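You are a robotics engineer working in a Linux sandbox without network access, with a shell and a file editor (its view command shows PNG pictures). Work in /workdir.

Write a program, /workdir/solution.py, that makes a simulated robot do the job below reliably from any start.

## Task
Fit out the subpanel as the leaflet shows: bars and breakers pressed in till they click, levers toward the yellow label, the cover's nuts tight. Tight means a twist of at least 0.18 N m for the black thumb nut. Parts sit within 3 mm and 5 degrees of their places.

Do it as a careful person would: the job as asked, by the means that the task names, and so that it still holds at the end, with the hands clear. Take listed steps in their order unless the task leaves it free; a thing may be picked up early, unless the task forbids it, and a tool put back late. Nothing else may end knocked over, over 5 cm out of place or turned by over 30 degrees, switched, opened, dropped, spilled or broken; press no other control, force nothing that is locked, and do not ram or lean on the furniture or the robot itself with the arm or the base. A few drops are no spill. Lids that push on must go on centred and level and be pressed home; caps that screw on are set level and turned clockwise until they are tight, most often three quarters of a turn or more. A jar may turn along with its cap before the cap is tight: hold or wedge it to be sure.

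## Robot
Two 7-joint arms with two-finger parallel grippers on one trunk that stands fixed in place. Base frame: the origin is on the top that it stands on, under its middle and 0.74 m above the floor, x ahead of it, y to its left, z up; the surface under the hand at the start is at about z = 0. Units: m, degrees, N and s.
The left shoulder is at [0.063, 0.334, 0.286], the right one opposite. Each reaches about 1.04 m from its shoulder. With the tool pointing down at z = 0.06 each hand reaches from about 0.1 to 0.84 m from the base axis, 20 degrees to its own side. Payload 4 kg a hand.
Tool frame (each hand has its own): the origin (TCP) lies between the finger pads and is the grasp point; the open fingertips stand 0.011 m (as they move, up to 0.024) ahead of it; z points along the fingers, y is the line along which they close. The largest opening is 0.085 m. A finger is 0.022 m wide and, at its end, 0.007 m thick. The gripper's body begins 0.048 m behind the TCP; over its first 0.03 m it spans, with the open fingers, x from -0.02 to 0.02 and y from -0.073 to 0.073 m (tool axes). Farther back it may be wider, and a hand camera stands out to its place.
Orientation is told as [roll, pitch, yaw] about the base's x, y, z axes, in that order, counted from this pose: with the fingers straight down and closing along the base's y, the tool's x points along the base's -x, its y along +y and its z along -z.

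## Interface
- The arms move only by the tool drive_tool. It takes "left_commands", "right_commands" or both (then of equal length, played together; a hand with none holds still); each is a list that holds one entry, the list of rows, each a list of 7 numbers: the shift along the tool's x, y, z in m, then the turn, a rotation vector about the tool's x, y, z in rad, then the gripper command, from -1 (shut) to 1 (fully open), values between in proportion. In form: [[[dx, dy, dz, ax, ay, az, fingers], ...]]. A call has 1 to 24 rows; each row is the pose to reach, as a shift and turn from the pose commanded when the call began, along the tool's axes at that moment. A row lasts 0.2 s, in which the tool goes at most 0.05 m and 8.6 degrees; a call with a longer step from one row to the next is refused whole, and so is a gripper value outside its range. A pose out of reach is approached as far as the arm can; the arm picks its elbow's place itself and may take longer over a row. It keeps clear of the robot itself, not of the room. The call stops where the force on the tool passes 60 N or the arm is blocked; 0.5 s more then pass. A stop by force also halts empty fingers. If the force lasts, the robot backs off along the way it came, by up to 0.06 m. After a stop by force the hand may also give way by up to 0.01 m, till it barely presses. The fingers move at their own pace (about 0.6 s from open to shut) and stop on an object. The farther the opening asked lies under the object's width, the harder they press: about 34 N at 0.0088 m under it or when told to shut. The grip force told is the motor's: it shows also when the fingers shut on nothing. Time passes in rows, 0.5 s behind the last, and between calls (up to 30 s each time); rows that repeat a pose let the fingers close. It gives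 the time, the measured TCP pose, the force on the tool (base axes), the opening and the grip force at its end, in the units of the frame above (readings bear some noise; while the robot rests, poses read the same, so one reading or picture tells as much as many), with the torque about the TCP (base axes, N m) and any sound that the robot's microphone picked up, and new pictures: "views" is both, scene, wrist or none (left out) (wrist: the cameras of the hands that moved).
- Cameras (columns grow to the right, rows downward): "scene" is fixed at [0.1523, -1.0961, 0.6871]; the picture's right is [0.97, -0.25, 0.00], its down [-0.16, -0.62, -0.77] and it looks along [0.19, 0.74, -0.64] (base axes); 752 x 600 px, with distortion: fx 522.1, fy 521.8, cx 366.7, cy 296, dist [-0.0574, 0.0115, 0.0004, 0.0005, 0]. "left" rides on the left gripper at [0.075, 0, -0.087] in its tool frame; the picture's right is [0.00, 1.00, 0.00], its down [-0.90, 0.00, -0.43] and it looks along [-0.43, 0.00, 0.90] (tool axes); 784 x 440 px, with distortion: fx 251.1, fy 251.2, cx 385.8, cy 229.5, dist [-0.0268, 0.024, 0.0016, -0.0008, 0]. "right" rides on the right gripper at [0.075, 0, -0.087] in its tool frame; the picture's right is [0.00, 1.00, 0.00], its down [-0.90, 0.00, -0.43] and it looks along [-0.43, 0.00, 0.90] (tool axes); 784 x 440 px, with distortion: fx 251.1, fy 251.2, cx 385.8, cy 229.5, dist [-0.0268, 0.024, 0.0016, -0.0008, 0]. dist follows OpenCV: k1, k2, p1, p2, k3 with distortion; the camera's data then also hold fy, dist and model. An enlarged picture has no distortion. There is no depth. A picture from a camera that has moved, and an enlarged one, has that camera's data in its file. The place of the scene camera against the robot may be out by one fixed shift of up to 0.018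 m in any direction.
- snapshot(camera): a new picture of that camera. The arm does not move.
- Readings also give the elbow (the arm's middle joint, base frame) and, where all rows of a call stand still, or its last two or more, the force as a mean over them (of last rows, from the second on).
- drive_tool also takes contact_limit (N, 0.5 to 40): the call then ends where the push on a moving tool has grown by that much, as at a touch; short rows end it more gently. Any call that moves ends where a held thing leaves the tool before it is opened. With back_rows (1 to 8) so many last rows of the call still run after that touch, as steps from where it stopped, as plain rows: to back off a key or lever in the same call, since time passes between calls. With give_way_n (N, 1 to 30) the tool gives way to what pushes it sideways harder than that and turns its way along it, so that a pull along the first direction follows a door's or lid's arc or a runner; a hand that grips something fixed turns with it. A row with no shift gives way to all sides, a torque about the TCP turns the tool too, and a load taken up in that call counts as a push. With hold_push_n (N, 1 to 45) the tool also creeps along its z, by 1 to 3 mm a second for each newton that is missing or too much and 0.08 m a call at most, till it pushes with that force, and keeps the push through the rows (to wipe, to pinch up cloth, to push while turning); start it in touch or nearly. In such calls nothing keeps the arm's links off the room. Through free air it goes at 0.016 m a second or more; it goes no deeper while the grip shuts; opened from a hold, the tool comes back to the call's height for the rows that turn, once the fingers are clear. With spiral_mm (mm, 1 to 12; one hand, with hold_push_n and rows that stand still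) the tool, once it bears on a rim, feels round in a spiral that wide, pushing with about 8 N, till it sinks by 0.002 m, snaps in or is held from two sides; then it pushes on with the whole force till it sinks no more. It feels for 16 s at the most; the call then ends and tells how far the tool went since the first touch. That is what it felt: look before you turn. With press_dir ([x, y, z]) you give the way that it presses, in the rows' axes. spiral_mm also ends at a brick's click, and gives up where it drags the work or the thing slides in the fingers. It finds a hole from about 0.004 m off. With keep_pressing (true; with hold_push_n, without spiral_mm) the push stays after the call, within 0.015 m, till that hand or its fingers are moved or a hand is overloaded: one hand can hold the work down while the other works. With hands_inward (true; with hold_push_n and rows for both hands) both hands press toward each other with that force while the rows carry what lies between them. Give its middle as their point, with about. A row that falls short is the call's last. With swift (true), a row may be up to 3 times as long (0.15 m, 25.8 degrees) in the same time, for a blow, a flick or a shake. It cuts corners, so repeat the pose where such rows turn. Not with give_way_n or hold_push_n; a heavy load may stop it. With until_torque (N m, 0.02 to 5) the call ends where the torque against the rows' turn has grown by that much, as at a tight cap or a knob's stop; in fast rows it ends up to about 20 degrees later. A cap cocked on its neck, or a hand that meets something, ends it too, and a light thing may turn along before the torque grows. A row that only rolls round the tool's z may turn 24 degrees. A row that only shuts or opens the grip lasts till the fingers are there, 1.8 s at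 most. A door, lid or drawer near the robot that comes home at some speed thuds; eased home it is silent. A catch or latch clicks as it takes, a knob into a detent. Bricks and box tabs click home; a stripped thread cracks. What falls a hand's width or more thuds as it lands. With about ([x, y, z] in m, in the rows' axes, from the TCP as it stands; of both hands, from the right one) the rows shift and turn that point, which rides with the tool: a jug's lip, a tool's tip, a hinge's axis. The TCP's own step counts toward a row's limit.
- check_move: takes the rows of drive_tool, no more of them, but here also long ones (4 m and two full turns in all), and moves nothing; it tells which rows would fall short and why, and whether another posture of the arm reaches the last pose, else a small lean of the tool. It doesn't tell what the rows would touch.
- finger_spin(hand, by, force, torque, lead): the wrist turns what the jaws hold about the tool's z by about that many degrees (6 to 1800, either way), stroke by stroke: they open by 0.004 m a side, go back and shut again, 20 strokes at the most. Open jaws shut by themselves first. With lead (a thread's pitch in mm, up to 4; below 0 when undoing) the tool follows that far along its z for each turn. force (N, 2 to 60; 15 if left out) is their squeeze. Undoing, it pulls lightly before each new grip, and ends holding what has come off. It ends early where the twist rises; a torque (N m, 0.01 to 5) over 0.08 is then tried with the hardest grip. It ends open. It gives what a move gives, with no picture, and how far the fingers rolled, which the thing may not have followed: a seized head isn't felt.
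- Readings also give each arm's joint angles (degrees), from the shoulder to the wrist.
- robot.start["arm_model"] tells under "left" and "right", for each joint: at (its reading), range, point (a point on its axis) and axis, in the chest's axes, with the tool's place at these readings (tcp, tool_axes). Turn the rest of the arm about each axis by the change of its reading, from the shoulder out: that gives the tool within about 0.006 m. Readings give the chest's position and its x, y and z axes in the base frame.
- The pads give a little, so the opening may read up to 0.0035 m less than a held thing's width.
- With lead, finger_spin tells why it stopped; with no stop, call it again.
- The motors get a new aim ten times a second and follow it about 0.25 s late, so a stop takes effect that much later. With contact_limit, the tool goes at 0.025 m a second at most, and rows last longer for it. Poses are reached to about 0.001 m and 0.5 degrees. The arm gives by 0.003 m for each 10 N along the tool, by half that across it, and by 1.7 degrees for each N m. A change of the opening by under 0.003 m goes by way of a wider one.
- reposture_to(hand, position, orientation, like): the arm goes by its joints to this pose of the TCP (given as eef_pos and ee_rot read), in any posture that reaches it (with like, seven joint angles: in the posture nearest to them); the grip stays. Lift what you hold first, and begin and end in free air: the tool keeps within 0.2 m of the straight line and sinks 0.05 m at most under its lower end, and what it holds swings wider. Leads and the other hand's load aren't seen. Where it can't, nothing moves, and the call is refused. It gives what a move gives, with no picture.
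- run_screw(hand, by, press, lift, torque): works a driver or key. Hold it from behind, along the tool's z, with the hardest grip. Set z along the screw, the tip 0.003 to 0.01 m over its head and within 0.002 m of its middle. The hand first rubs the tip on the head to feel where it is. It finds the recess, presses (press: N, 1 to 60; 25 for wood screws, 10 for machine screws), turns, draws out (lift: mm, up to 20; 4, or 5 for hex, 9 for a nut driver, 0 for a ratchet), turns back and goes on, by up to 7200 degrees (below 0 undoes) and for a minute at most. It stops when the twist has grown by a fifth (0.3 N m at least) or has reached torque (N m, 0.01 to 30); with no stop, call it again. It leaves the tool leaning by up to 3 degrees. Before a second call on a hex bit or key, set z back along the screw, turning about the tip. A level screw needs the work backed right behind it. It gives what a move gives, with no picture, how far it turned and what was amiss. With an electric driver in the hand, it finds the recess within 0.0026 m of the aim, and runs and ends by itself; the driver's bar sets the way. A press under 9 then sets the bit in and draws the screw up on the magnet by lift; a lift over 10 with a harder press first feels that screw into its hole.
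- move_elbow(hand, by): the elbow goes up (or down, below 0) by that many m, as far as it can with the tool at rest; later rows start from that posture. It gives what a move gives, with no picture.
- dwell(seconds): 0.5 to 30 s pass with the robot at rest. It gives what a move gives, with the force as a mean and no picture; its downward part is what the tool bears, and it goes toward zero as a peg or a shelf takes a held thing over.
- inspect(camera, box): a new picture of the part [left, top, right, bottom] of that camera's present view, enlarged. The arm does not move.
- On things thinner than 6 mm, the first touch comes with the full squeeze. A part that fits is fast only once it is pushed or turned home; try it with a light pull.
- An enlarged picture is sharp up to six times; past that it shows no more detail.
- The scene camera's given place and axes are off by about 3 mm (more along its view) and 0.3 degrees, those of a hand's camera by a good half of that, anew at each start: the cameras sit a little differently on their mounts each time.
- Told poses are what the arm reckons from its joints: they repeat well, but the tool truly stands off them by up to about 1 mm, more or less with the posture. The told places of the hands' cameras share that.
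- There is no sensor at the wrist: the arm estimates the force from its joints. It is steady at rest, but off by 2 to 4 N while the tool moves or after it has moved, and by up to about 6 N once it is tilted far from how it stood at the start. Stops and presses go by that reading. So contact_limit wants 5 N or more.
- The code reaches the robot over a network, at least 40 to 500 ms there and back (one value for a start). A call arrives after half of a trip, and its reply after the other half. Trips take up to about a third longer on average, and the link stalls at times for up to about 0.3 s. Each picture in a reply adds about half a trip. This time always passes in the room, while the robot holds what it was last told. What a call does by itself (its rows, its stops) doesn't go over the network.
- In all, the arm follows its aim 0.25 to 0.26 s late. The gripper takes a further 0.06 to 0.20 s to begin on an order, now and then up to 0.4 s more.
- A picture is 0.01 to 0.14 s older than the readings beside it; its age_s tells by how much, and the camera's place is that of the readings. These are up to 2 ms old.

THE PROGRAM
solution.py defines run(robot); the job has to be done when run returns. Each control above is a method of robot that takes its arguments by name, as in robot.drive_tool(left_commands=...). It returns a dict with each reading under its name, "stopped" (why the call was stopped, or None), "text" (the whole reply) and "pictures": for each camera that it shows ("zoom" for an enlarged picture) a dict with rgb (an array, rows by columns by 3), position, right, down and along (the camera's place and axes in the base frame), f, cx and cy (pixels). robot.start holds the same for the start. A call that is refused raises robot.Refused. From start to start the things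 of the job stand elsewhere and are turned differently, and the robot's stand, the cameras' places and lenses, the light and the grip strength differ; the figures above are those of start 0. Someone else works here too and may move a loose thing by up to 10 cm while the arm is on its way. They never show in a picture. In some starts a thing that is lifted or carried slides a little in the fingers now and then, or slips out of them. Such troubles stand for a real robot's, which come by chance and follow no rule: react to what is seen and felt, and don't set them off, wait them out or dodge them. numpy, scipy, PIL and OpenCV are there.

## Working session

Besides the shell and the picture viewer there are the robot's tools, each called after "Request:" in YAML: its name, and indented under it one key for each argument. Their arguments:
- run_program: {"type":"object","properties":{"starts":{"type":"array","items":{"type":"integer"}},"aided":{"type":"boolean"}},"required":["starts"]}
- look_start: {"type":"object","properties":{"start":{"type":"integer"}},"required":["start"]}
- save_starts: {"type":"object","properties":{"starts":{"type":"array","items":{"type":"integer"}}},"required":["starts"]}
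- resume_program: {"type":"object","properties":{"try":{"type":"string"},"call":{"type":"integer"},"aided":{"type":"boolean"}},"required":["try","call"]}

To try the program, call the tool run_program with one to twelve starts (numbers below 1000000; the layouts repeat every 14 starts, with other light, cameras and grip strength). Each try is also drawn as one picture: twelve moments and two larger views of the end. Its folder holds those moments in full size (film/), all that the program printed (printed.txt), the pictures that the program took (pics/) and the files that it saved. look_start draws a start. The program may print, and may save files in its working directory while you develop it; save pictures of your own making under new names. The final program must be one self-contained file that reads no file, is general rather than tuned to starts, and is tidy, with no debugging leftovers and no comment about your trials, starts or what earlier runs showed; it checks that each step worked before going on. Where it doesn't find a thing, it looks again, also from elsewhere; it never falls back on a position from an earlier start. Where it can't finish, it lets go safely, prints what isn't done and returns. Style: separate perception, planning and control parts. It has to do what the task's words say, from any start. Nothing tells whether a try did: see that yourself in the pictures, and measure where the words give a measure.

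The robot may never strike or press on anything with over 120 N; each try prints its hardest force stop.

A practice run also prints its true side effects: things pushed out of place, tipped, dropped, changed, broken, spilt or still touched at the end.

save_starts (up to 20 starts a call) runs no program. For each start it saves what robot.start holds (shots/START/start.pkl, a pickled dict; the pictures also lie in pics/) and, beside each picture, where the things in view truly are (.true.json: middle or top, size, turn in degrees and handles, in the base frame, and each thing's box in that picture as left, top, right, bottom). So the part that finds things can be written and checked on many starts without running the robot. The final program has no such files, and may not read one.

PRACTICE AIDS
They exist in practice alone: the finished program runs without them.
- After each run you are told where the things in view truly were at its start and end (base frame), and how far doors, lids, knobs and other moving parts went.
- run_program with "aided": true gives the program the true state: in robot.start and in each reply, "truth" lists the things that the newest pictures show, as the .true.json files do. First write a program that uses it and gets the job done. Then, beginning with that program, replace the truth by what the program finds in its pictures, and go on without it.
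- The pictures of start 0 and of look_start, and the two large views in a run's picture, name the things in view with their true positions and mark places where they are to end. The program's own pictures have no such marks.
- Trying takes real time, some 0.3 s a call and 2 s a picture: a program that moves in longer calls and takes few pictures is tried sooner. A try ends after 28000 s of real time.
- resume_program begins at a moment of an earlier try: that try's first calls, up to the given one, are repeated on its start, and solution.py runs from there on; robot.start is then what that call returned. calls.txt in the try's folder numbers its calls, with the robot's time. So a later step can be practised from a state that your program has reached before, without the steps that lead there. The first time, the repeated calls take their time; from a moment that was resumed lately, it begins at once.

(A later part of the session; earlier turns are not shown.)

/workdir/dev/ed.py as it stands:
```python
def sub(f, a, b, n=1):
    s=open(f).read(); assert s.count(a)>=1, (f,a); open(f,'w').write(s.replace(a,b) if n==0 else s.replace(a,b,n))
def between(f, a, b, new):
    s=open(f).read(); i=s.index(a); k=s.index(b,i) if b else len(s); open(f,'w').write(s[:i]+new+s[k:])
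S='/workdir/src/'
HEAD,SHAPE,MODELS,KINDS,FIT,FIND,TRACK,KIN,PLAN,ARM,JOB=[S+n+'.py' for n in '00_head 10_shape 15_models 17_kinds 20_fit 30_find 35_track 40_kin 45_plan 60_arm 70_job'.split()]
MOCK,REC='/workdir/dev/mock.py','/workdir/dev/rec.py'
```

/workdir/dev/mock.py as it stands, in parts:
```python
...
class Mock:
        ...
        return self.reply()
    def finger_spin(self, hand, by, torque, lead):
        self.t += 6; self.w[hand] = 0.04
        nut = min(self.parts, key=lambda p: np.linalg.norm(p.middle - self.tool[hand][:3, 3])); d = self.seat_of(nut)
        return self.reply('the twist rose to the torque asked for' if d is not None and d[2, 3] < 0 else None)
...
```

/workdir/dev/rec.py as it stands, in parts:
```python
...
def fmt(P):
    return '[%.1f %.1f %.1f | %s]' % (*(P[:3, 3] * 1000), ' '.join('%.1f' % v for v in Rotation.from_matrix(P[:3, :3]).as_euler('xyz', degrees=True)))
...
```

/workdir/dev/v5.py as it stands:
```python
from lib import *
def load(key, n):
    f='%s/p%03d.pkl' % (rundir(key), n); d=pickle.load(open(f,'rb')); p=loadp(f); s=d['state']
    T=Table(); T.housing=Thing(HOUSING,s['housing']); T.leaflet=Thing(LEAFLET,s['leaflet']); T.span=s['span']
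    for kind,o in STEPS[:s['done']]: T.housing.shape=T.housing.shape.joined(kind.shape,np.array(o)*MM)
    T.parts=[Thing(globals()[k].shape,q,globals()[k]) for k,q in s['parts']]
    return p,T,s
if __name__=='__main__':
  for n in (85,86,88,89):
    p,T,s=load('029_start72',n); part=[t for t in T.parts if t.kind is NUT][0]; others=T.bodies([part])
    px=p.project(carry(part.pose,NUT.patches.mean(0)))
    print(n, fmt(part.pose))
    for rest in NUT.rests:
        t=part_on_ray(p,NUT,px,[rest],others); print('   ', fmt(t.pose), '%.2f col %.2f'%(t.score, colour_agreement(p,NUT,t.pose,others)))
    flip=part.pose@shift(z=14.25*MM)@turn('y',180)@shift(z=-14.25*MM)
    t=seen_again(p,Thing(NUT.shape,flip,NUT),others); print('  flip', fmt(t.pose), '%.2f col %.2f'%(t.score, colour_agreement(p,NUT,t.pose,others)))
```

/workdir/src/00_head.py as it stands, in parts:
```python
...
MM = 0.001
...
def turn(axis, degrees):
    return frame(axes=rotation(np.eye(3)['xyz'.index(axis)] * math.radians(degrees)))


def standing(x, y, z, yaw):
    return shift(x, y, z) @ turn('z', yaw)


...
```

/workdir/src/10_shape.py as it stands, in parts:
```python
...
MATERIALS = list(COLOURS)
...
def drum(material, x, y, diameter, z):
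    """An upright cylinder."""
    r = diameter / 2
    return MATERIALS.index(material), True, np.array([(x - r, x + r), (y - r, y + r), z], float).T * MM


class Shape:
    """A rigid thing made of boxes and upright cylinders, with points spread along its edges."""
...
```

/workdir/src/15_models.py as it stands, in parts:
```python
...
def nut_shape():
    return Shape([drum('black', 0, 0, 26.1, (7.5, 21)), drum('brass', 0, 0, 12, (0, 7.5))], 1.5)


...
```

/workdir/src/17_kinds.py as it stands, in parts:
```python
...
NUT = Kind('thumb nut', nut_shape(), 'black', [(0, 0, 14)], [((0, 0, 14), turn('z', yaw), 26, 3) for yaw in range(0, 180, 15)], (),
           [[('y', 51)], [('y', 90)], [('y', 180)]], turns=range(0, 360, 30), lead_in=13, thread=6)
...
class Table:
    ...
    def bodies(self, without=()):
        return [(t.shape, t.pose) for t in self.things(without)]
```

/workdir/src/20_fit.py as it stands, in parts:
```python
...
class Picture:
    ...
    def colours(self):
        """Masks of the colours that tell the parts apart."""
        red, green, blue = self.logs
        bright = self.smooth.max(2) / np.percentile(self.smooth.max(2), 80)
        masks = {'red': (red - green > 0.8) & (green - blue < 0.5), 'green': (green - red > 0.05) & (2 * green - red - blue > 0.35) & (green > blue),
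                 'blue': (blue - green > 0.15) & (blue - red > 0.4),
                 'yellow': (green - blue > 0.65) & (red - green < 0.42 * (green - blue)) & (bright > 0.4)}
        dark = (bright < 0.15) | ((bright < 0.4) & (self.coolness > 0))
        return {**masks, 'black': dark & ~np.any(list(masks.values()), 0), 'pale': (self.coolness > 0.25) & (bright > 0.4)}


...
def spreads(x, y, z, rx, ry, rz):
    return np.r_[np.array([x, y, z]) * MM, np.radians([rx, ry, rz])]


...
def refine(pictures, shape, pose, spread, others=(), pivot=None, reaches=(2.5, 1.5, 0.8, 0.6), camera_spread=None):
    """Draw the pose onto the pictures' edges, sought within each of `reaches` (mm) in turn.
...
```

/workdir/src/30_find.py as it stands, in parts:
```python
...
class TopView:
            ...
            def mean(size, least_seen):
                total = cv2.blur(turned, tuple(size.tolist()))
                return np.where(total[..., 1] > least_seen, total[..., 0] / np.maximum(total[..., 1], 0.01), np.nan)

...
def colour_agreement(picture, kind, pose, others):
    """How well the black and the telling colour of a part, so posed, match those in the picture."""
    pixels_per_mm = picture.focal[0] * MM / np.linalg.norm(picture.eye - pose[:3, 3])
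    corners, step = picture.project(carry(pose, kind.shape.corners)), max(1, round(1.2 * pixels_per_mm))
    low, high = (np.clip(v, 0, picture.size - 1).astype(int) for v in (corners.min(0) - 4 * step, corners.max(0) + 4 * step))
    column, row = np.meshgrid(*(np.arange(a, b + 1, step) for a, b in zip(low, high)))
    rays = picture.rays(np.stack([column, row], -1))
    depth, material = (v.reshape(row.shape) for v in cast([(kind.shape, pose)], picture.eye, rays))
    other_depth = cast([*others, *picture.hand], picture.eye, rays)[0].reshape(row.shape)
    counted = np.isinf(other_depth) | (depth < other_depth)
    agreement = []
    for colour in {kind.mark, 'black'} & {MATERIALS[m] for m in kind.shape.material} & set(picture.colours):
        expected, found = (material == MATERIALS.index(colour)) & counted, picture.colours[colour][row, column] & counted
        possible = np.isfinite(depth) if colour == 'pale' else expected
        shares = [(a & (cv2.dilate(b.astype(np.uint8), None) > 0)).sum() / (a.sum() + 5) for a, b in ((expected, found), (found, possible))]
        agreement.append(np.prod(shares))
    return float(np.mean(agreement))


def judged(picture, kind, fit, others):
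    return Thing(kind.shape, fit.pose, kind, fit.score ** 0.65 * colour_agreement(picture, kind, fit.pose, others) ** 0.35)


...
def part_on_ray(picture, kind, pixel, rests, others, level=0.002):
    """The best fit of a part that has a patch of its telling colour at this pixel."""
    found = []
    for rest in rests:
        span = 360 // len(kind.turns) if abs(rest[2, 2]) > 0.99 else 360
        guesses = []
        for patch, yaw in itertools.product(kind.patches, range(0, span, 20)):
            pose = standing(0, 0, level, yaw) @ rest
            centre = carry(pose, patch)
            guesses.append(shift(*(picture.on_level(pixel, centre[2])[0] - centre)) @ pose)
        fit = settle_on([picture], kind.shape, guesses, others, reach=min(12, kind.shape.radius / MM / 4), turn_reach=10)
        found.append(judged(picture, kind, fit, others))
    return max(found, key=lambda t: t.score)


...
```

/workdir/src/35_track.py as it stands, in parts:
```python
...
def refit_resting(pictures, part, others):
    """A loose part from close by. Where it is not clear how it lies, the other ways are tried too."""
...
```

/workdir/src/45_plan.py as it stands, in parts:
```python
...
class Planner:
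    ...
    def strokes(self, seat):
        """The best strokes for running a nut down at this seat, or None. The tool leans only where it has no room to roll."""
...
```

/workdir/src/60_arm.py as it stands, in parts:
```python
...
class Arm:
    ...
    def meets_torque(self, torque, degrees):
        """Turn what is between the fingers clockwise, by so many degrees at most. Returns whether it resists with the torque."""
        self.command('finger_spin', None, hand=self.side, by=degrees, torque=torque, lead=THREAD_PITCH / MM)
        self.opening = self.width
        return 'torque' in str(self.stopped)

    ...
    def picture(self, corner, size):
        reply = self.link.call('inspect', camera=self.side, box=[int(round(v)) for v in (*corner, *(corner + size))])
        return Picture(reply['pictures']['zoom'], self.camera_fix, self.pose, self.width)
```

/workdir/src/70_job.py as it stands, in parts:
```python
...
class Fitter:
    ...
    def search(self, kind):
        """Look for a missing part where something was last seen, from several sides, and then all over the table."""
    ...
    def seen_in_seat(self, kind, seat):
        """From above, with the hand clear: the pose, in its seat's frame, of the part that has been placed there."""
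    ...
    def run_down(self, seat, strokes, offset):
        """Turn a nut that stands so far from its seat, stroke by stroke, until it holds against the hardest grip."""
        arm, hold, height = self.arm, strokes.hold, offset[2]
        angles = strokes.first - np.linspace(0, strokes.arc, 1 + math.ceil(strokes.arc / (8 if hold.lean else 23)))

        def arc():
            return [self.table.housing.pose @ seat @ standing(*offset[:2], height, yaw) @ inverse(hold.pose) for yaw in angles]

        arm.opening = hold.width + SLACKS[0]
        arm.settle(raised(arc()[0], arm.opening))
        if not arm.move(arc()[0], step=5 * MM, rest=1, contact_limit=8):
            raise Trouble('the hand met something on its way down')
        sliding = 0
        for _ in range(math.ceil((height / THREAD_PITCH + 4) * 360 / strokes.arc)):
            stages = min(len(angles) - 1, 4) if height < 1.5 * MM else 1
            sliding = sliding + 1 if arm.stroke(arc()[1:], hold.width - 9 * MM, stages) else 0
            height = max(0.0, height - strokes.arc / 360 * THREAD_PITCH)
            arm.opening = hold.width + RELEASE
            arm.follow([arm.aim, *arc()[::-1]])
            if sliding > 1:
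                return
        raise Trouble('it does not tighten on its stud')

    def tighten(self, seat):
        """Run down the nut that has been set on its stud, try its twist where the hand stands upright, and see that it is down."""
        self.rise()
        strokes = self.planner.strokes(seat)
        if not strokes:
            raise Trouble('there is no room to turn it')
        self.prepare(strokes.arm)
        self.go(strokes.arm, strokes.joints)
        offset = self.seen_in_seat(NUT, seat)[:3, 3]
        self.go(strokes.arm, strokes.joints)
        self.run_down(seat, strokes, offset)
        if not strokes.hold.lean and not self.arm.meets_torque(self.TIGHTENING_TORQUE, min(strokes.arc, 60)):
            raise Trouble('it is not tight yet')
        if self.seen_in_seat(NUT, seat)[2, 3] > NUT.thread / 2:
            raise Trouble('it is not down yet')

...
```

```bash
cd /workdir/dev; cat > v6.py <<'E'
from v5 import *
cases=[(87,None)]
for n,pose in ((85,standing(.399,.3449,.0143,-108.3)@turn('y',90)),(88,standing(.3011,-.0142,.021,0)@turn('y',180)),(89,standing(.3006,-.0136,.021,0)@turn('y',180))):
    p,T,s=load('029_start72',n)
    for d in (12,13,14,14.5,15):
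        row=[]
        for h in (6.5,7,7.5,8,9):
            sh=Shape([drum('black',0,0,26.1,(h,21)),drum('brass',0,0,d,(0,h))],1.5)
            f=refine([p],sh,pose,spreads(3,3,3,1,1,3)); row.append('%.2f'%f.score)
        print(n,d,row,fmt(f.pose))
ims=[]
for key,n in (('029_start72',85),('029_start72',86),('029_start72',88),('029_start72',89),('029_start72',81),('029_start72',82)):
    p,T,s=load(key,n); r,g,b=p.logs
    im=p.rgb[...,::-1].copy(); im[p.colours['black']]=(255,0,0); im[(g-b>0.6)&~p.colours['black']]=(0,255,0)
    ims.append(cv2.addWeighted(im,0.4,p.rgb[...,::-1].copy(),0.6,0))
cv2.imwrite('/tmp/a.png', np.vstack([np.hstack(ims[i:i+2]) for i in (0,2,4)]))
E
python3 -W ignore v6.py; grep -n "resting p8[0-4]\|resting p7[5-9]" ../runs/029_start72/printed.txt
```

```text
85 12 ['0.59', '0.71', '0.71', '0.75', '0.68'] [399.1 347.1 15.8 | 179.67 89.86 72.73]
85 13 ['0.64', '0.67', '0.74', '0.72', '0.67'] [399.0 347.2 15.8 | 179.96 89.83 73.40]
85 14 ['0.62', '0.71', '0.75', '0.70', '0.67'] [399.0 347.2 15.9 | 179.97 89.79 73.53]
85 14.5 ['0.71', '0.71', '0.81', '0.73', '0.67'] [398.9 347.3 16.0 | 179.85 89.79 73.76]
85 15 ['0.71', '0.71', '0.71', '0.69', '0.65'] [398.9 347.0 15.7 | 179.89 89.82 73.54]
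88 12 ['0.76', '0.75', '0.74', '0.75', '0.80'] [301.0 -14.5 23.3 | 179.28 0.34 180.00]
88 13 ['0.91', '0.91', '0.90', '0.90', '0.89'] [301.0 -14.2 23.2 | -179.97 0.23 180.00]
88 14 ['0.89', '0.90', '0.89', '0.88', '0.86'] [300.9 -14.1 23.1 | -179.76 0.72 -179.99]
88 14.5 ['0.88', '0.88', '0.87', '0.85', '0.82'] [300.9 -14.4 22.7 | -179.98 0.66 -179.99]
88 15 ['0.85', '0.86', '0.82', '0.81', '0.77'] [301.0 -14.5 22.6 | 179.81 0.35 180.00]
89 12 ['0.66', '0.67', '0.69', '0.72', '0.75'] [300.5 -13.1 23.6 | -179.97 0.29 180.00]
89 13 ['0.69', '0.85', '0.84', '0.84', '0.87'] [300.6 -12.9 23.4 | -179.27 0.08 -180.00]
89 14 ['0.84', '0.88', '0.91', '0.87', '0.79'] [300.4 -13.3 23.4 | 179.86 0.54 180.00]
89 14.5 ['0.84', '0.89', '0.90', '0.76', '0.76'] [300.5 -13.3 23.3 | 179.94 0.38 180.00]
89 15 ['0.83', '0.80', '0.79', '0.78', '0.70'] [300.6 -13.3 23.2 | 179.92 0.08 180.00]
184: 740 c401    resting p75 [388.0 -261.2 3.0 | -0.0 0.1 5.6] d [-0.0 -0.0 -0.2 | -0.0 0.1 -0.0] 0.81 
197: 791 c428    resting p79 [390.5 413.1 2.9 | 0.0 -0.0 9.2] d [0.1 -1.0 0.7 | -0.0 -0.0 -5.4] 0.93 
198: 798 c431    resting p80 [390.7 413.0 3.2 | -0.0 0.0 8.8] d [0.1 -0.1 0.2 | -0.0 0.0 -5.4] 0.91 
```

View /tmp/a.png

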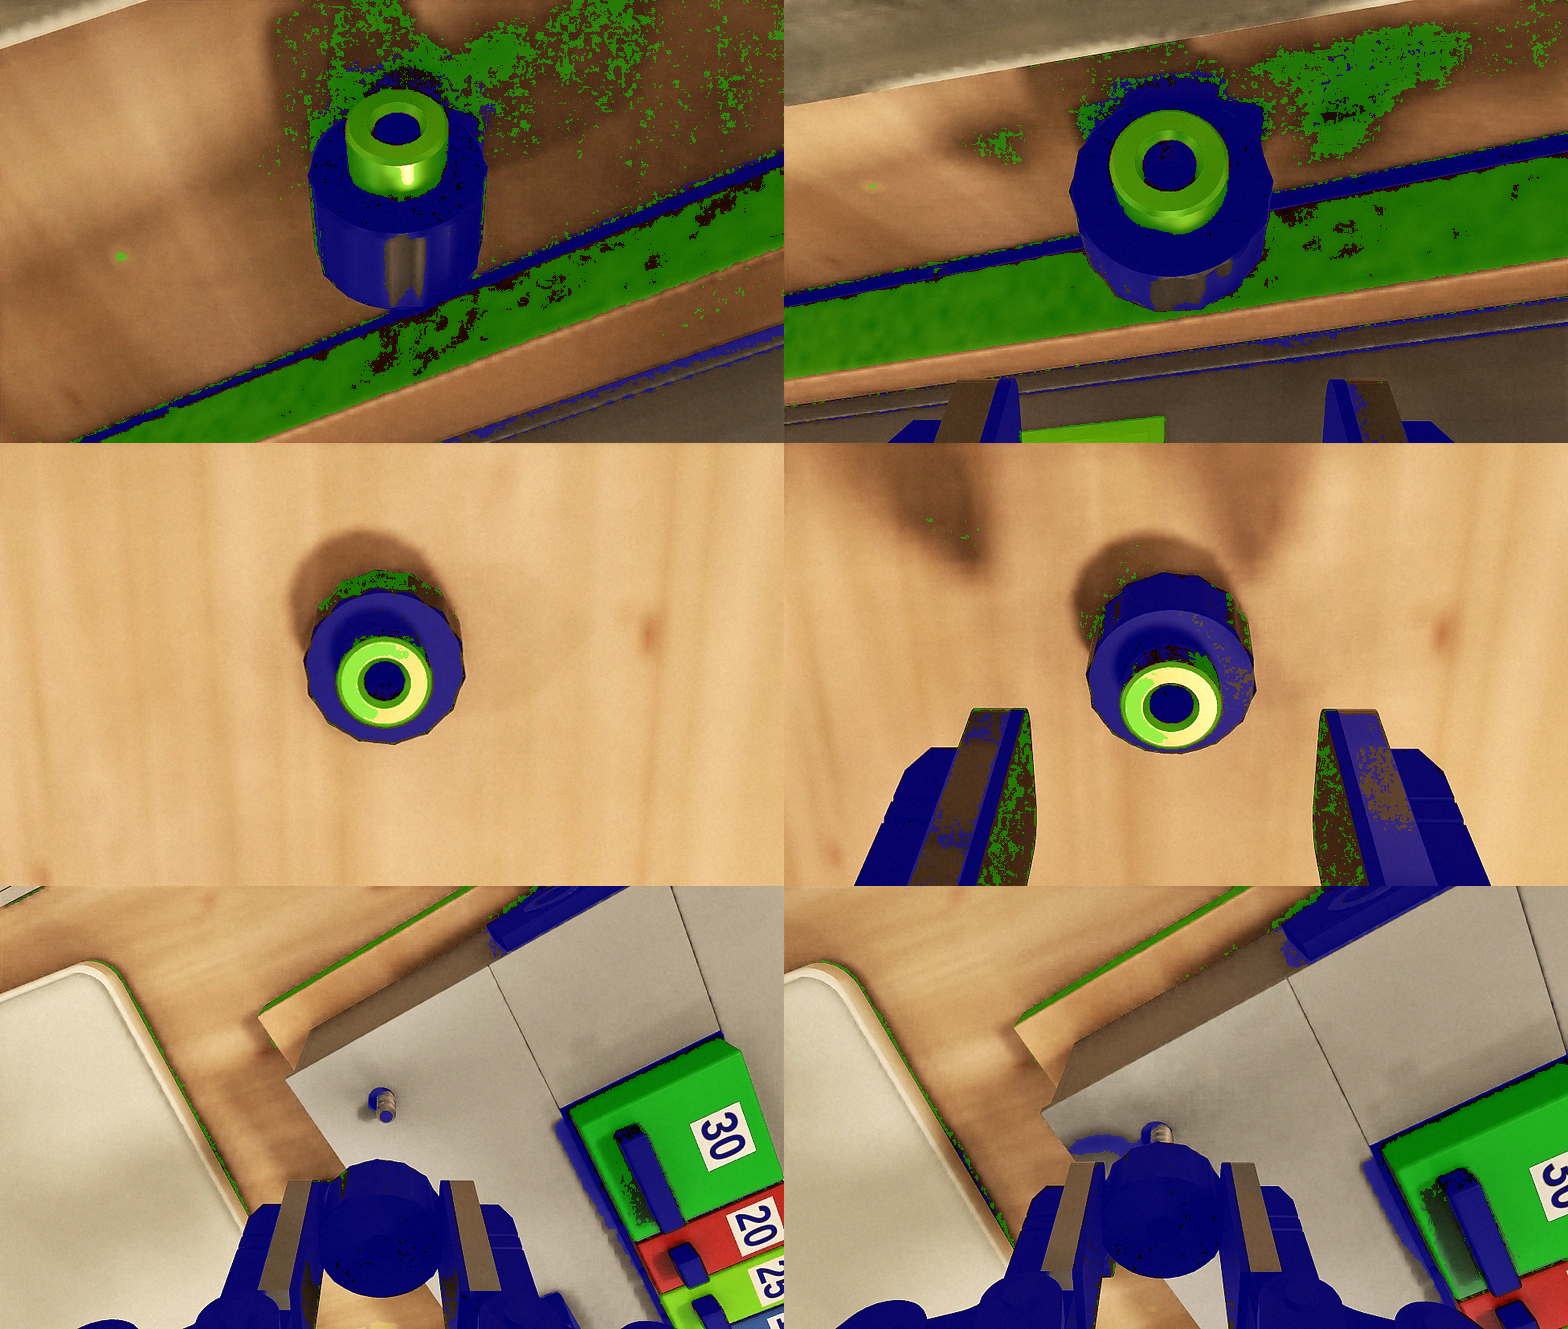

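```bash
cd /workdir/dev; python3 - <<'E'
from ed import *
sub(MODELS, "drum('brass', 0, 0, 12, (0, 7.5))], 1.5)", "drum('brass', 0, 0, 14, (0.05, 7.5)), drum('black', 0, 0, 6, (0, 1))], 1.5)")
sub(FIT, "'pale': (self.coolness > 0.25) & (bright > 0.4)}", "'pale': (self.coolness > 0.25) & (bright > 0.4),\n                'brass': (red - blue > 0.5) & (bright > 0.45)}")
sub(FIND, '''        agreement.append(np.prod(shares))
    return float(np.mean(agreement))
''', '''        agreement.append(np.prod(shares))
    swapped = 0
    for expected, found in itertools.permutations(('black', 'brass')) if kind is NUT else ():
        core = cv2.erode(((material == MATERIALS.index(expected)) & counted).astype(np.uint8), None) > 0
        swapped += (core & picture.colours[found][row, column]).sum() / (np.isfinite(depth).sum() + 5)
    return float(np.mean(agreement)) * math.exp(-8 * swapped)
''')
sub(FIND, '''    """How well the black and the telling colour of a part, so posed, match those in the picture."""''',
 '''    """How well the black and the telling colour of a part, so posed, match those in the picture.

    A nut's outline is much the same either way round, so black seen in the place of brass, or the reverse, weighs heavily.
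    """''')
sub(FIND, '''    for rest in rests:
        span = 360 // len(kind.turns) if abs(rest[2, 2]) > 0.99 else 360
        guesses = []
        for patch, yaw in itertools.product(kind.patches, range(0, span, 20)):
''', '''    for rest, first in itertools.product(rests, (0, 180)):
        span = 360 // len(kind.turns) if abs(rest[2, 2]) > 0.99 else 360
        if first >= span:
            continue
        guesses = []
        for patch, yaw in itertools.product(kind.patches, range(first, min(first + 180, span), 20)):
''')
E
python3 -W ignore v5.py
cat > v7.py <<'E'
from v5 import *
import re
# every first close look at a nut in the recorded runs
for d in sorted(glob.glob('/workdir/runs/02[489]_*')):
    key=d.split('/')[-1]; lines=open(d+'/printed.txt').read().split('\n'); cur=None; prev=None
    for l in lines:
        m=re.search(r"== (\w+ ?\w*) \(",l)
        if m: cur=m.group(1); prev=None; continue
        m=re.search(r"resting p(\d+) (\[.*?\]) d \[.*?\] ([\d.]+)",l)
        if m and cur=='thumb nut' and prev is None:
            n=int(m.group(1)); prev=n
            p,T,s=load(key,n); old=np.array([float(v) for v in m.group(2)[1:].split('|')[0].split()])*MM
            nuts=[t for t in T.parts if t.kind is NUT]
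            part=min(nuts,key=lambda t:np.linalg.norm(t.pose[:3,3]-old))
            f=refit_resting([p],part,T.bodies([part]))
            print(key,n,'was',m.group(2),m.group(3),'now',fmt(f.pose),'%.2f'%f.score)
E
python3 -W ignore v7.py
```

```text
85 [389.5 319.4 15.1 | -0.04 90.00 73.15]
    [395.0 333.3 1.7 | -0.00 0.00 -5.40] 0.34 col 0.16
    [403.8 326.3 7.8 | 0.00 51.00 149.49] 0.36 col 0.26
    [398.5 345.8 14.8 | 0.02 90.00 -105.66] 0.77 col 0.87
    [393.5 328.1 24.0 | -180.00 0.00 174.60] 0.18 col 0.06
  flip [398.4 345.9 14.8 | 0.06 -90.00 74.64] 0.79 col 0.90
86 [390.2 317.9 14.6 | -0.04 90.00 72.68]
    [395.2 334.4 1.8 | -0.00 -0.00 14.60] 0.18 col 0.14
    [397.7 342.6 7.7 | -0.00 51.00 -109.28] 0.32 col 0.31
    [398.3 345.5 13.1 | 179.92 90.00 74.45] 0.69 col 0.87
    [392.0 316.6 23.4 | 180.00 -0.00 -165.40] 0.13 col 0.07
  flip [398.0 345.1 12.9 | -179.87 -90.00 -104.80] 0.68 col 0.89
88 [302.0 -13.5 0.0 | 0.00 0.00 30.00]
    [300.9 -12.0 0.3 | -0.00 0.00 -5.40] 0.36 col 0.14
    [301.9 -22.1 6.6 | -0.00 51.00 95.93] 0.39 col 0.13
    [303.4 -28.7 14.8 | 0.09 90.00 99.01] 0.26 col 0.10
    [301.1 -14.1 22.2 | -179.99 0.00 174.60] 0.87 col 0.89
  flip [300.9 -12.4 26.9 | -180.00 -0.00 -155.40] 0.76 col 0.85
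89 [301.0 -13.3 -3.6 | -0.01 0.00 30.21]
    [300.3 -10.0 -1.4 | -0.00 0.00 -5.40] 0.39 col 0.28
    [310.5 -8.3 7.5 | 0.00 51.00 -176.83] 0.44 col 0.28
    [301.6 -23.6 14.0 | -179.65 90.00 -83.48] 0.38 col 0.29
    [300.6 -13.7 21.4 | -179.99 0.00 -165.40] 0.86 col 0.88
  flip [300.6 -13.2 22.1 | -179.99 -0.00 -155.19] 0.81 col 0.86
024_start56 73 was [318.6 60.7 3.4 | -0.0 0.0 -16.2] 0.67 now [318.6 60.7 3.4 | -0.00 0.00 -16.19] 0.77
024_start56 79 was [160.5 128.9 0.9 | -0.0 0.0 -10.8] 0.85 now [160.5 128.9 0.9 | -0.00 0.00 -10.79] 0.85
024_start58 79 was [389.8 413.8 2.7 | -0.0 -0.0 -10.8] 0.93 now [389.8 413.8 2.7 | -0.00 -0.00 -10.79] 0.93
024_start58 101 was [398.3 346.7 15.2 | -0.0 90.0 -105.6] 0.91 now [398.3 346.7 15.2 | -0.01 90.00 -105.62] 0.82
024_start58 119 was [522.3 26.6 5.2 | -0.0 51.0 -119.2] 0.94 now [522.2 26.6 5.2 | -0.00 51.00 -118.83] 0.94
024_start59 79 was [188.5 609.9 2.2 | 0.0 0.0 -10.8] 0.92 now [188.5 609.9 2.3 | -0.00 0.00 -10.79] 0.91
024_start59 87 was [329.5 488.0 0.9 | -0.0 -0.0 -35.4] 0.63 now [329.5 488.0 0.9 | -0.00 -0.00 -35.40] 0.63
024_start59 95 was [328.4 487.0 1.8 | 0.0 -0.0 -5.4] 0.85 now [328.4 487.0 1.8 | 0.00 -0.00 -5.40] 0.85
024_start59 102 was [153.6 412.5 1.1 | -0.0 0.0 -10.8] 0.93 now [153.6 412.5 1.1 | -0.00 0.00 -10.79] 0.93
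024_start59 105 was [176.2 99.5 0.4 | 0.0 0.0 -65.4] 0.93 now [176.2 99.5 0.4 | 0.00 0.00 -65.40] 0.93
024_start60 82 was [488.5 -19.5 1.5 | -0.0 -0.0 9.2] 0.87 now [488.5 -19.5 1.5 | -0.00 -0.00 9.21] 0.87
024_start60 89 was [454.9 -77.6 0.3 | 0.0 0.0 -5.4] 0.92 now [454.9 -77.7 0.3 | 0.00 0.00 -5.40] 0.92
024_start60 110 was [178.1 123.7 1.2 | 0.0 0.0 9.2] 0.83 now [178.1 123.7 1.2 | 0.00 0.00 9.21] 0.84
024_start60 124 was [393.0 -77.8 0.1 | 0.0 0.0 -65.4] 0.87 now [393.0 -77.8 0.1 | 0.00 0.00 -65.40] 0.87
024_start60 130 was [400.5 -77.1 -0.0 | 0.0 0.0 -65.4] 0.89 now [400.5 -77.1 -0.0 | 0.00 0.00 -65.40] 0.89
024_start60 136 was [400.7 -76.7 0.0 | 0.0 -0.0 -35.4] 0.89 now [400.7 -76.7 0.0 | 0.00 -0.00 -35.40] 0.89
024_start60 143 was [402.4 -76.0 0.7 | -0.0 0.0 -35.4] 0.93 now [402.4 -75.9 0.7 | -0.00 0.00 -35.40] 0.93
024_start60 149 was [401.8 -75.8 0.7 | -0.0 0.0 -35.4] 0.92 now [401.8 -75.8 0.7 | -0.00 0.00 -35.40] 0.92
024_start60 155 was [402.0 -74.3 0.7 | -0.0 0.0 -35.4] 0.92 now [402.0 -74.3 0.7 | -0.00 0.00 -35.40] 0.92
024_start60 161 was [401.2 -74.3 0.7 | -0.0 0.0 -35.4] 0.91 now [401.2 -74.3 0.7 | -0.00 0.00 -35.40] 0.92
024_start60 167 was [401.7 -77.9 0.5 | -0.0 -0.0 -35.4] 0.93 now [401.7 -77.9 0.5 | -0.00 -0.00 -35.40] 0.93
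024_start62 76 was [229.6 333.4 1.0 | -0.0 0.0 -10.8] 0.89 now [229.6 333.4 1.0 | -0.00 0.00 -10.79] 0.88
024_start62 89 was [202.8 215.8 1.0 | 0.0 0.0 9.2] 0.88 now [202.8 215.8 1.0 | 0.00 0.00 9.21] 0.88
024_start62 95 was [256.0 176.3 6.1 | -0.0 51.0 99.4] 0.94 now [256.0 176.3 6.1 | -0.00 51.00 99.40] 0.95
024_start62 96 was [312.2 770.9 7.5 | -0.0 51.0 84.9] 0.00 now [315.4 770.9 7.5 | -0.00 50.99 95.68] 0.00
024_start62 103 was [618.2 801.4 14.9 | 180.0 90.0 88.6] 0.45 now [612.7 772.9 14.9 | 0.05 90.00 87.72] 0.41
024_start62 104 was [256.2 176.4 5.8 | -50.7 -7.0 4.7] 0.94 now [256.2 176.3 5.7 | -50.65 -6.98 4.57] 0.95
024_start62 107 was [256.8 178.9 0.5 | -0.0 0.0 -5.4] 0.87 now [256.8 178.9 0.5 | -0.00 0.00 -5.40] 0.86
024_start62 113 was [256.0 181.3 0.5 | -0.0 0.0 -5.4] 0.87 now [256.0 181.3 0.5 | -0.00 0.00 -5.40] 0.87
024_start62 119 was [259.4 175.0 0.4 | -0.0 0.0 -5.4] 0.89 now [259.4 175.0 0.4 | -0.00 0.00 -5.40] 0.89
024_start63 76 was [231.3 445.0 7.5 | -0.0 51.0 18.0] 0.94 now [231.3 445.0 7.5 | -0.00 51.00 18.01] 0.94
024_start63 77 was [137.0 441.2 0.7 | -0.0 0.0 -10.8] 0.88 now [137.0 441.2 0.8 | -0.00 0.00 -10.79] 0.88
024_start63 80 was [338.9 301.4 0.3 | -0.0 0.0 -5.4] 0.94 now [338.9 301.4 0.3 | -0.00 0.00 -5.40] 0.94
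024_start63 91 was [360.9 791.5 7.4 | -0.0 51.0 -173.8] 0.27 now [363.2 791.5 7.4 | -0.00 51.00 -173.94] 0.27
024_start63 94 was [571.1 591.8 7.5 | -0.0 51.0 -23.3] 0.10 now [565.4 592.9 7.4 | -0.00 51.00 -17.82] 0.01
024_start63 111 was [229.9 444.7 7.9 | -25.8 45.7 -15.4] 0.91 now [229.9 444.7 7.9 | -25.76 45.67 -15.34] 0.87
024_start63 118 was [339.1 300.6 -0.1 | -0.0 0.0 -65.4] 0.90 now [339.1 300.6 -0.1 | -0.00 0.00 -65.40] 0.90
024_start63 125 was [338.2 302.1 0.1 | 0.0 -0.0 -65.4] 0.89 now [338.2 302.1 0.1 | 0.00 -0.00 -65.40] 0.90
024_start63 131 was [337.3 297.6 0.5 | -0.0 0.0 -65.4] 0.88 now [337.2 297.6 0.5 | -0.00 0.00 -65.40] 0.89
024_start63 137 was [338.1 299.1 0.6 | -0.0 -0.0 -65.4] 0.84 now [338.1 299.1 0.6 | -0.00 -0.00 -65.40] 0.85
024_start63 143 was [340.5 298.0 0.1 | 0.0 -0.0 -65.4] 0.86 now [340.5 298.0 0.1 | 0.00 -0.00 -65.40] 0.86
024_start63 149 was [337.5 300.6 0.6 | -0.0 -0.0 -95.4] 0.86 now [337.6 300.5 0.6 | -0.00 -0.00 -95.40] 0.87
024_start68 79 was [305.5 542.3 2.8 | 0.0 0.0 -10.8] 0.68 now [305.5 542.2 2.7 | 0.00 -0.00 14.60] 0.72
024_start68 85 was [39.0 456.0 0.8 | -0.0 -0.0 -10.8] 0.86 now [39.0 456.0 0.8 | -0.00 -0.00 -10.79] 0.86
024_start68 88 was [348.0 -67.9 0.2 | -0.0 0.0 -65.4] 0.93 now [348.0 -67.9 0.2 | -0.00 0.00 -65.40] 0.92
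028_start56 15 was [318.6 59.9 2.5 | -0.0 -0.0 -10.8] 0.93 now [318.6 59.9 2.5 | -0.00 -0.00 -10.79] 0.93
028_start56 24 was [160.3 128.0 0.3 | -0.0 0.0 -10.8] 0.93 now [160.2 127.9 0.3 | -0.00 0.00 -10.79] 0.93
028_start60 15 was [486.9 -20.3 0.8 | -0.0 -0.0 9.2] 0.87 now [486.9 -20.3 0.8 | -0.00 -0.00 9.21] 0.87
028_start60 24 was [178.4 124.2 1.8 | -0.0 0.0 9.2] 0.78 now [178.3 124.2 1.7 | -0.00 0.00 9.21] 0.80
029_start71 73 was [536.7 425.8 1.8 | -0.0 -0.0 9.2] 0.79 now [536.7 425.8 1.9 | -0.00 -0.00 9.21] 0.79
029_start71 79 was [266.1 689.8 1.6 | 0.0 -0.0 -10.8] 0.91 now [266.1 689.8 1.6 | 0.00 -0.00 -10.79] 0.91
029_start72 79 was [390.5 413.1 2.9 | 0.0 -0.0 9.2] 0.93 now [390.5 413.1 2.9 | 0.00 -0.00 9.21] 0.92
029_start72 85 was [390.2 317.9 14.6 | -0.0 90.0 72.7] 0.72 now [398.2 345.7 14.7 | -0.20 90.00 -105.05] 0.76
029_start72 88 was [301.0 -13.3 -3.6 | -0.0 0.0 19.2] 0.84 now [301.1 -14.1 22.2 | -179.99 0.00 174.60] 0.88
029_start74 85 was [487.5 -19.6 1.0 | -0.0 -0.0 9.2] 0.88 now [487.5 -19.7 0.9 | -0.00 0.00 9.21] 0.88
029_start74 91 was [177.8 124.5 2.2 | -0.0 0.0 -10.8] 0.82 now [177.8 124.5 2.2 | -0.00 0.00 -10.79] 0.81
029_start75 79 was [430.0 610.3 2.7 | 0.0 0.0 -10.8] 0.93 now [430.0 610.3 2.7 | 0.00 0.00 -10.79] 0.93
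029_start75 85 was [126.9 678.7 1.4 | -0.0 -0.0 9.2] 0.85 now [126.9 678.6 1.4 | -0.00 -0.00 9.21] 0.84
029_start76 76 was [230.5 333.9 1.1 | -0.0 -0.0 9.2] 0.88 now [230.5 333.9 1.1 | -0.00 -0.00 9.21] 0.87
029_start76 82 was [204.3 215.7 0.6 | -0.0 0.0 9.2] 0.93 now [204.3 215.8 0.8 | -0.00 0.00 9.21] 0.92
029_start77 79 was [137.6 440.9 1.0 | 0.0 0.0 -10.8] 0.92 now [137.6 440.9 1.0 | 0.00 0.00 -10.79] 0.92
029_start77 82 was [338.9 301.2 0.5 | 0.0 0.0 -5.4] 0.93 now [338.9 301.2 0.4 | 0.00 0.00 -5.40] 0.93
029_start77 88 was [231.4 444.4 8.2 | -0.0 51.0 18.0] 0.94 now [231.4 444.4 8.2 | -0.00 51.00 17.99] 0.94
029_start77 89 was [231.3 444.1 8.5 | -3.7 50.9 14.0] 0.93 now [231.3 444.1 8.5 | -3.70 50.90 14.04] 0.91
029_start77 92 was [229.9 -77.5 0.4 | -0.0 0.0 -155.4] 0.85 now [229.9 -77.5 0.4 | -0.00 0.00 -155.40] 0.85
029_start78 93 was [313.2 503.6 2.9 | -0.0 -0.0 -10.8] 0.91 now [313.2 503.6 2.9 | -0.00 -0.00 -10.79] 0.90
029_start78 99 was [99.9 473.8 1.4 | 0.0 0.0 -10.8] 0.92 now [99.9 473.8 1.4 | 0.00 0.00 -10.79] 0.92
029_start78 102 was [402.1 311.0 0.5 | 0.0 0.0 -5.4] 0.94 now [402.1 311.0 0.5 | 0.00 0.00 -5.40] 0.94
```

```bash
cd /workdir/dev; python3 - <<'E'
from ed import *
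sub(JOB, "arm, hold, height = self.arm, strokes.hold, offset[2]", "arm, hold, height = self.arm, strokes.hold, max(0.0, offset[2])")
sub(JOB, "if self.seen_in_seat(NUT, seat)[2, 3] > NUT.thread / 2:", "if self.seen_in_seat(NUT, seat)[2, 3] > max(4.5 * MM, offset[2] - NUT.thread / 2):")
sub(ARM, "by=degrees, torque=torque,", "by=degrees, force=30, torque=torque,")
sub(MOCK, "def finger_spin(self, hand, by, torque, lead)", "def finger_spin(self, hand, by, force, torque, lead)")
E
cd ..; grep -B8 -A22 "slipped out" runs/029_start78/printed.txt | cut -c1-200; echo; grep -B4 -A12 "not where it was" runs/029_start77/printed.txt | cut -c1-200; for s in 71 72 74 75 76 77 78; do echo $s housing $(grep -oE "housing p[0-9]+ \[.*\] [0-9.]+" runs/029_start$s/printed.txt | awk '{print $NF}' | sort -n | head -4 | xargs) held $(grep -oE "held p[0-9]+ \[.*\] [0-9.]+" runs/029_start$s/printed.txt | awk '{print $NF}' | sort -n | head -4 | xargs) rest $(grep -E "resting p" runs/029_start$s/printed.txt | grep -oE "\] [0-9]\.[0-9]+" | awk '{print $NF}' | sort -n | head -4 | xargs) seat $(grep -oE "seat look p[0-9]+ [0-9.]+" runs/029_start$s/printed.txt | awk '{print $NF}' | sort -n | head -4 | xargs); done
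```

```text
 532 c244    press True at [-1.0 0.1 -0.7 | 0.1 0.4 -0.1] 
 536 c247    housing p47 [0.2 -0.2 -0.0 | 0.0 -0.0 0.0] 0.88 
 536 c247    seat look p47 0.91 
 536 c247    in seat p47 [-0.0 -0.0 -0.6 | -0.0 -0.1 -0.1] 
 536 c247 == blue breaker ('left', '[389.7 551.8 1.6 | -0.0 -0.0 -87.5]', 'seat', 'hold 0 cost 22') 
 542 c250    resting p48 [391.4 550.2 2.2 | 0.0 -0.1 -87.6] d [1.6 1.7 0.7 | 0.0 -0.1 -0.1] 0.90 
 549 c253    resting p49 [391.3 550.2 2.9 | 0.0 -0.2 -87.6] d [0.0 -0.1 0.6 | 0.0 -0.2 0.0] 0.93 
 561 c259      drive_tool  stopped: stopped in row 9 (left hand): the held thing left the tool; the comman | heard: None | F [0.0, -0.5, 1.8] z 175.6 w 0.0 
blue breaker: it slipped out of the fingers
 564 c262 find p50  
 572 c265 find p51  
 584 c268 find p52  
 591 c271 find p53  
 602 c274 find p54  
 610 c277 find p55  
 623 c280 find p56  
 631 c284 find p57  
 637 c287 find p58 
        blue breaker [368.5 556.6 13.7 | -133.9 90.0 163.9] 0.87 (1.1s)
 637 c287 == blue breaker ('left', '[368.5 556.6 13.7 | -133.9 90.0 163.9]', 'relay [365.0 -40.5 0.0 | 0.0 0.0 30.0]', 'hold 12 cost 60') (3.2s)
 650 c290    resting p59 [367.6 555.8 14.3 | -140.5 90.0 157.4] d [-0.7 -1.2 0.3 | -0.2 0.0 -0.0] 0.91 
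 658 c293    resting p60 [367.8 555.4 15.3 | -35.6 89.9 -97.4] d [-1.0 -0.0 0.5 | -0.3 -0.1 -0.0] 0.87 
 670 c299    picked w 74.8 (75.0) off [-0.4 0.0 0.2 | 0.0 0.0 0.0] 
 682 c303    held p61 [0.1 -0.1 0.8 | -0.1 0.0 0.3] 0.95 
 694 c307      drive_tool 6 stopped: stopped in row 9 (left hand): the force on the tool changed by as much | heard: None | F [0.4, 1.0, 2.1] z 29.7 w 74.8 
 698 c309 == blue breaker ('left', '[365.0 -40.5 0.0 | 0.0 0.0 30.0]', 'seat', 'hold 0 cost 12') 
 703 c312    resting p62 [364.0 -42.4 -1.2 | 0.0 0.1 30.4] d [-1.8 -1.2 -1.2 | 0.0 0.1 0.4] 0.86 
 711 c315    resting p63 [363.8 -42.3 -0.9 | -0.0 0.2 30.4] d [-0.1 0.2 0.3 | -0.0 0.1 0.0] 0.87 
 723 c321    picked w 50.0 (49.8) off [0.3 0.0 -0.0 | 0.0 0.0 0.0] 
 727 c324    held p64 [-0.1 0.0 -0.0 | -0.1 0.1 -0.1] 0.86 
 727 c324    housing p64 [-0.0 -0.1 0.0 | 0.0 0.0 -0.1] 0.95 

 110 c39    resting p10 [334.8 460.2 3.9 | -0.0 -0.0 172.3] d [0.3 0.5 0.8 | 0.0 -0.0 -0.3] 0.93 
 118 c42    resting p11 [335.7 467.2 4.0 | -0.0 -0.0 172.8] d [0.1 -7.0 0.1 | 0.0 0.0 0.5] 0.06 
 123 c45 find p12 
        green bar [303.7 483.2 2.2 | 0.0 -0.0 171.9] 0.55 (2.8s)
green bar: it is not where it was
 123 c45 == green bar ('left', '[303.7 483.2 2.2 | 0.0 -0.0 171.9]', 'seat', 'hold 0 cost 33') 
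 129 c48    resting p13 [292.2 484.4 3.3 | 0.0 -0.0 171.8] d [11.6 0.4 1.2 | -0.0 -0.0 -0.1] 0.95 
 137 c51    resting p14 [292.3 484.3 3.4 | -0.0 -0.0 171.9] d [-0.1 0.1 0.0 | -0.0 0.0 0.1] 0.93 
 150 c57    picked w 8.7 (8.4) off [-0.7 0.0 -0.1 | 0.0 0.0 0.0] 
 156 c60    held p15 [0.0 0.8 -0.1 | -0.1 0.2 -0.0] 0.80 
 156 c60    housing p15 [0.2 0.2 0.4 | 0.1 -0.0 0.0] 0.92 
 166 c65    held p16 [0.1 0.8 -0.2 | -0.1 0.4 0.0] 0.86 
 166 c65    housing p16 [-0.2 0.1 0.0 | 0.0 0.0 -0.1] 0.90 
 174 c69      drive_tool 8 stopped: stopped in row 9 (left hand): the force on the tool changed by as much | heard: snap | F [-2.8, 0.5, 0.5] z 72.7 w 8.7 
 174 c69    press True at [-0.2 0.1 0.1 | -0.1 0.3 0.1] 
 178 c72    housing p17 [-0.2 0.1 0.0 | 0.0 -0.0 0.1] 0.96 
 178 c72    seat look p17 0.94 
71 housing 0.52 0.61 0.62 0.66 held 0.79 0.82 0.83 0.84 rest 0.72 0.79 0.79 0.80 seat 0.81 0.84 0.92 0.92
72 housing 0.58 0.63 0.68 0.69 held 0.73 0.76 0.80 0.81 rest 0.65 0.70 0.72 0.81 seat 0.83 0.83 0.88 0.89
74 housing 0.39 0.40 0.52 0.60 held 0.59 0.77 0.78 0.79 rest 0.82 0.84 0.84 0.86 seat 0.77 0.86 0.88 0.88
75 housing 0.64 0.67 0.67 0.68 held 0.47 0.77 0.79 0.80 rest 0.80 0.85 0.85 0.85 seat 0.82 0.83 0.85 0.89
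76 housing 0.62 0.62 0.66 0.70 held 0.64 0.65 0.66 0.68 rest 0.69 0.84 0.84 0.85 seat 0.66 0.82 0.90 0.91
77 housing 0.72 0.73 0.74 0.74 held 0.79 0.80 0.82 0.82 rest 0.06 0.85 0.85 0.86 seat 0.87 0.90 0.91 0.92
78 housing 0.66 0.71 0.72 0.74 held 0.71 0.79 0.80 0.83 rest 0.70 0.73 0.85 0.86 seat 0.84 0.89 0.91 0.91
```

```bash
cd /workdir; ls; wc -l src/*.py; ls runs | tail -20
```

```text
dev
pics
runs
shots
solution.py
src
start0
   100 src/00_head.py
   112 src/10_shape.py
   111 src/15_models.py
   108 src/17_kinds.py
   226 src/20_fit.py
   258 src/30_find.py
    74 src/35_track.py
    72 src/40_kin.py
   375 src/45_plan.py
   149 src/60_arm.py
   442 src/70_job.py
  2027 total
024_start59
024_start60
024_start62
024_start63
024_start68
025_start56
025_start59
026_start58
027_start58
028_start56
028_start60
029_start71
029_start72
029_start74
029_start75
029_start76
029_start77
029_start78
mocka
mockb
```

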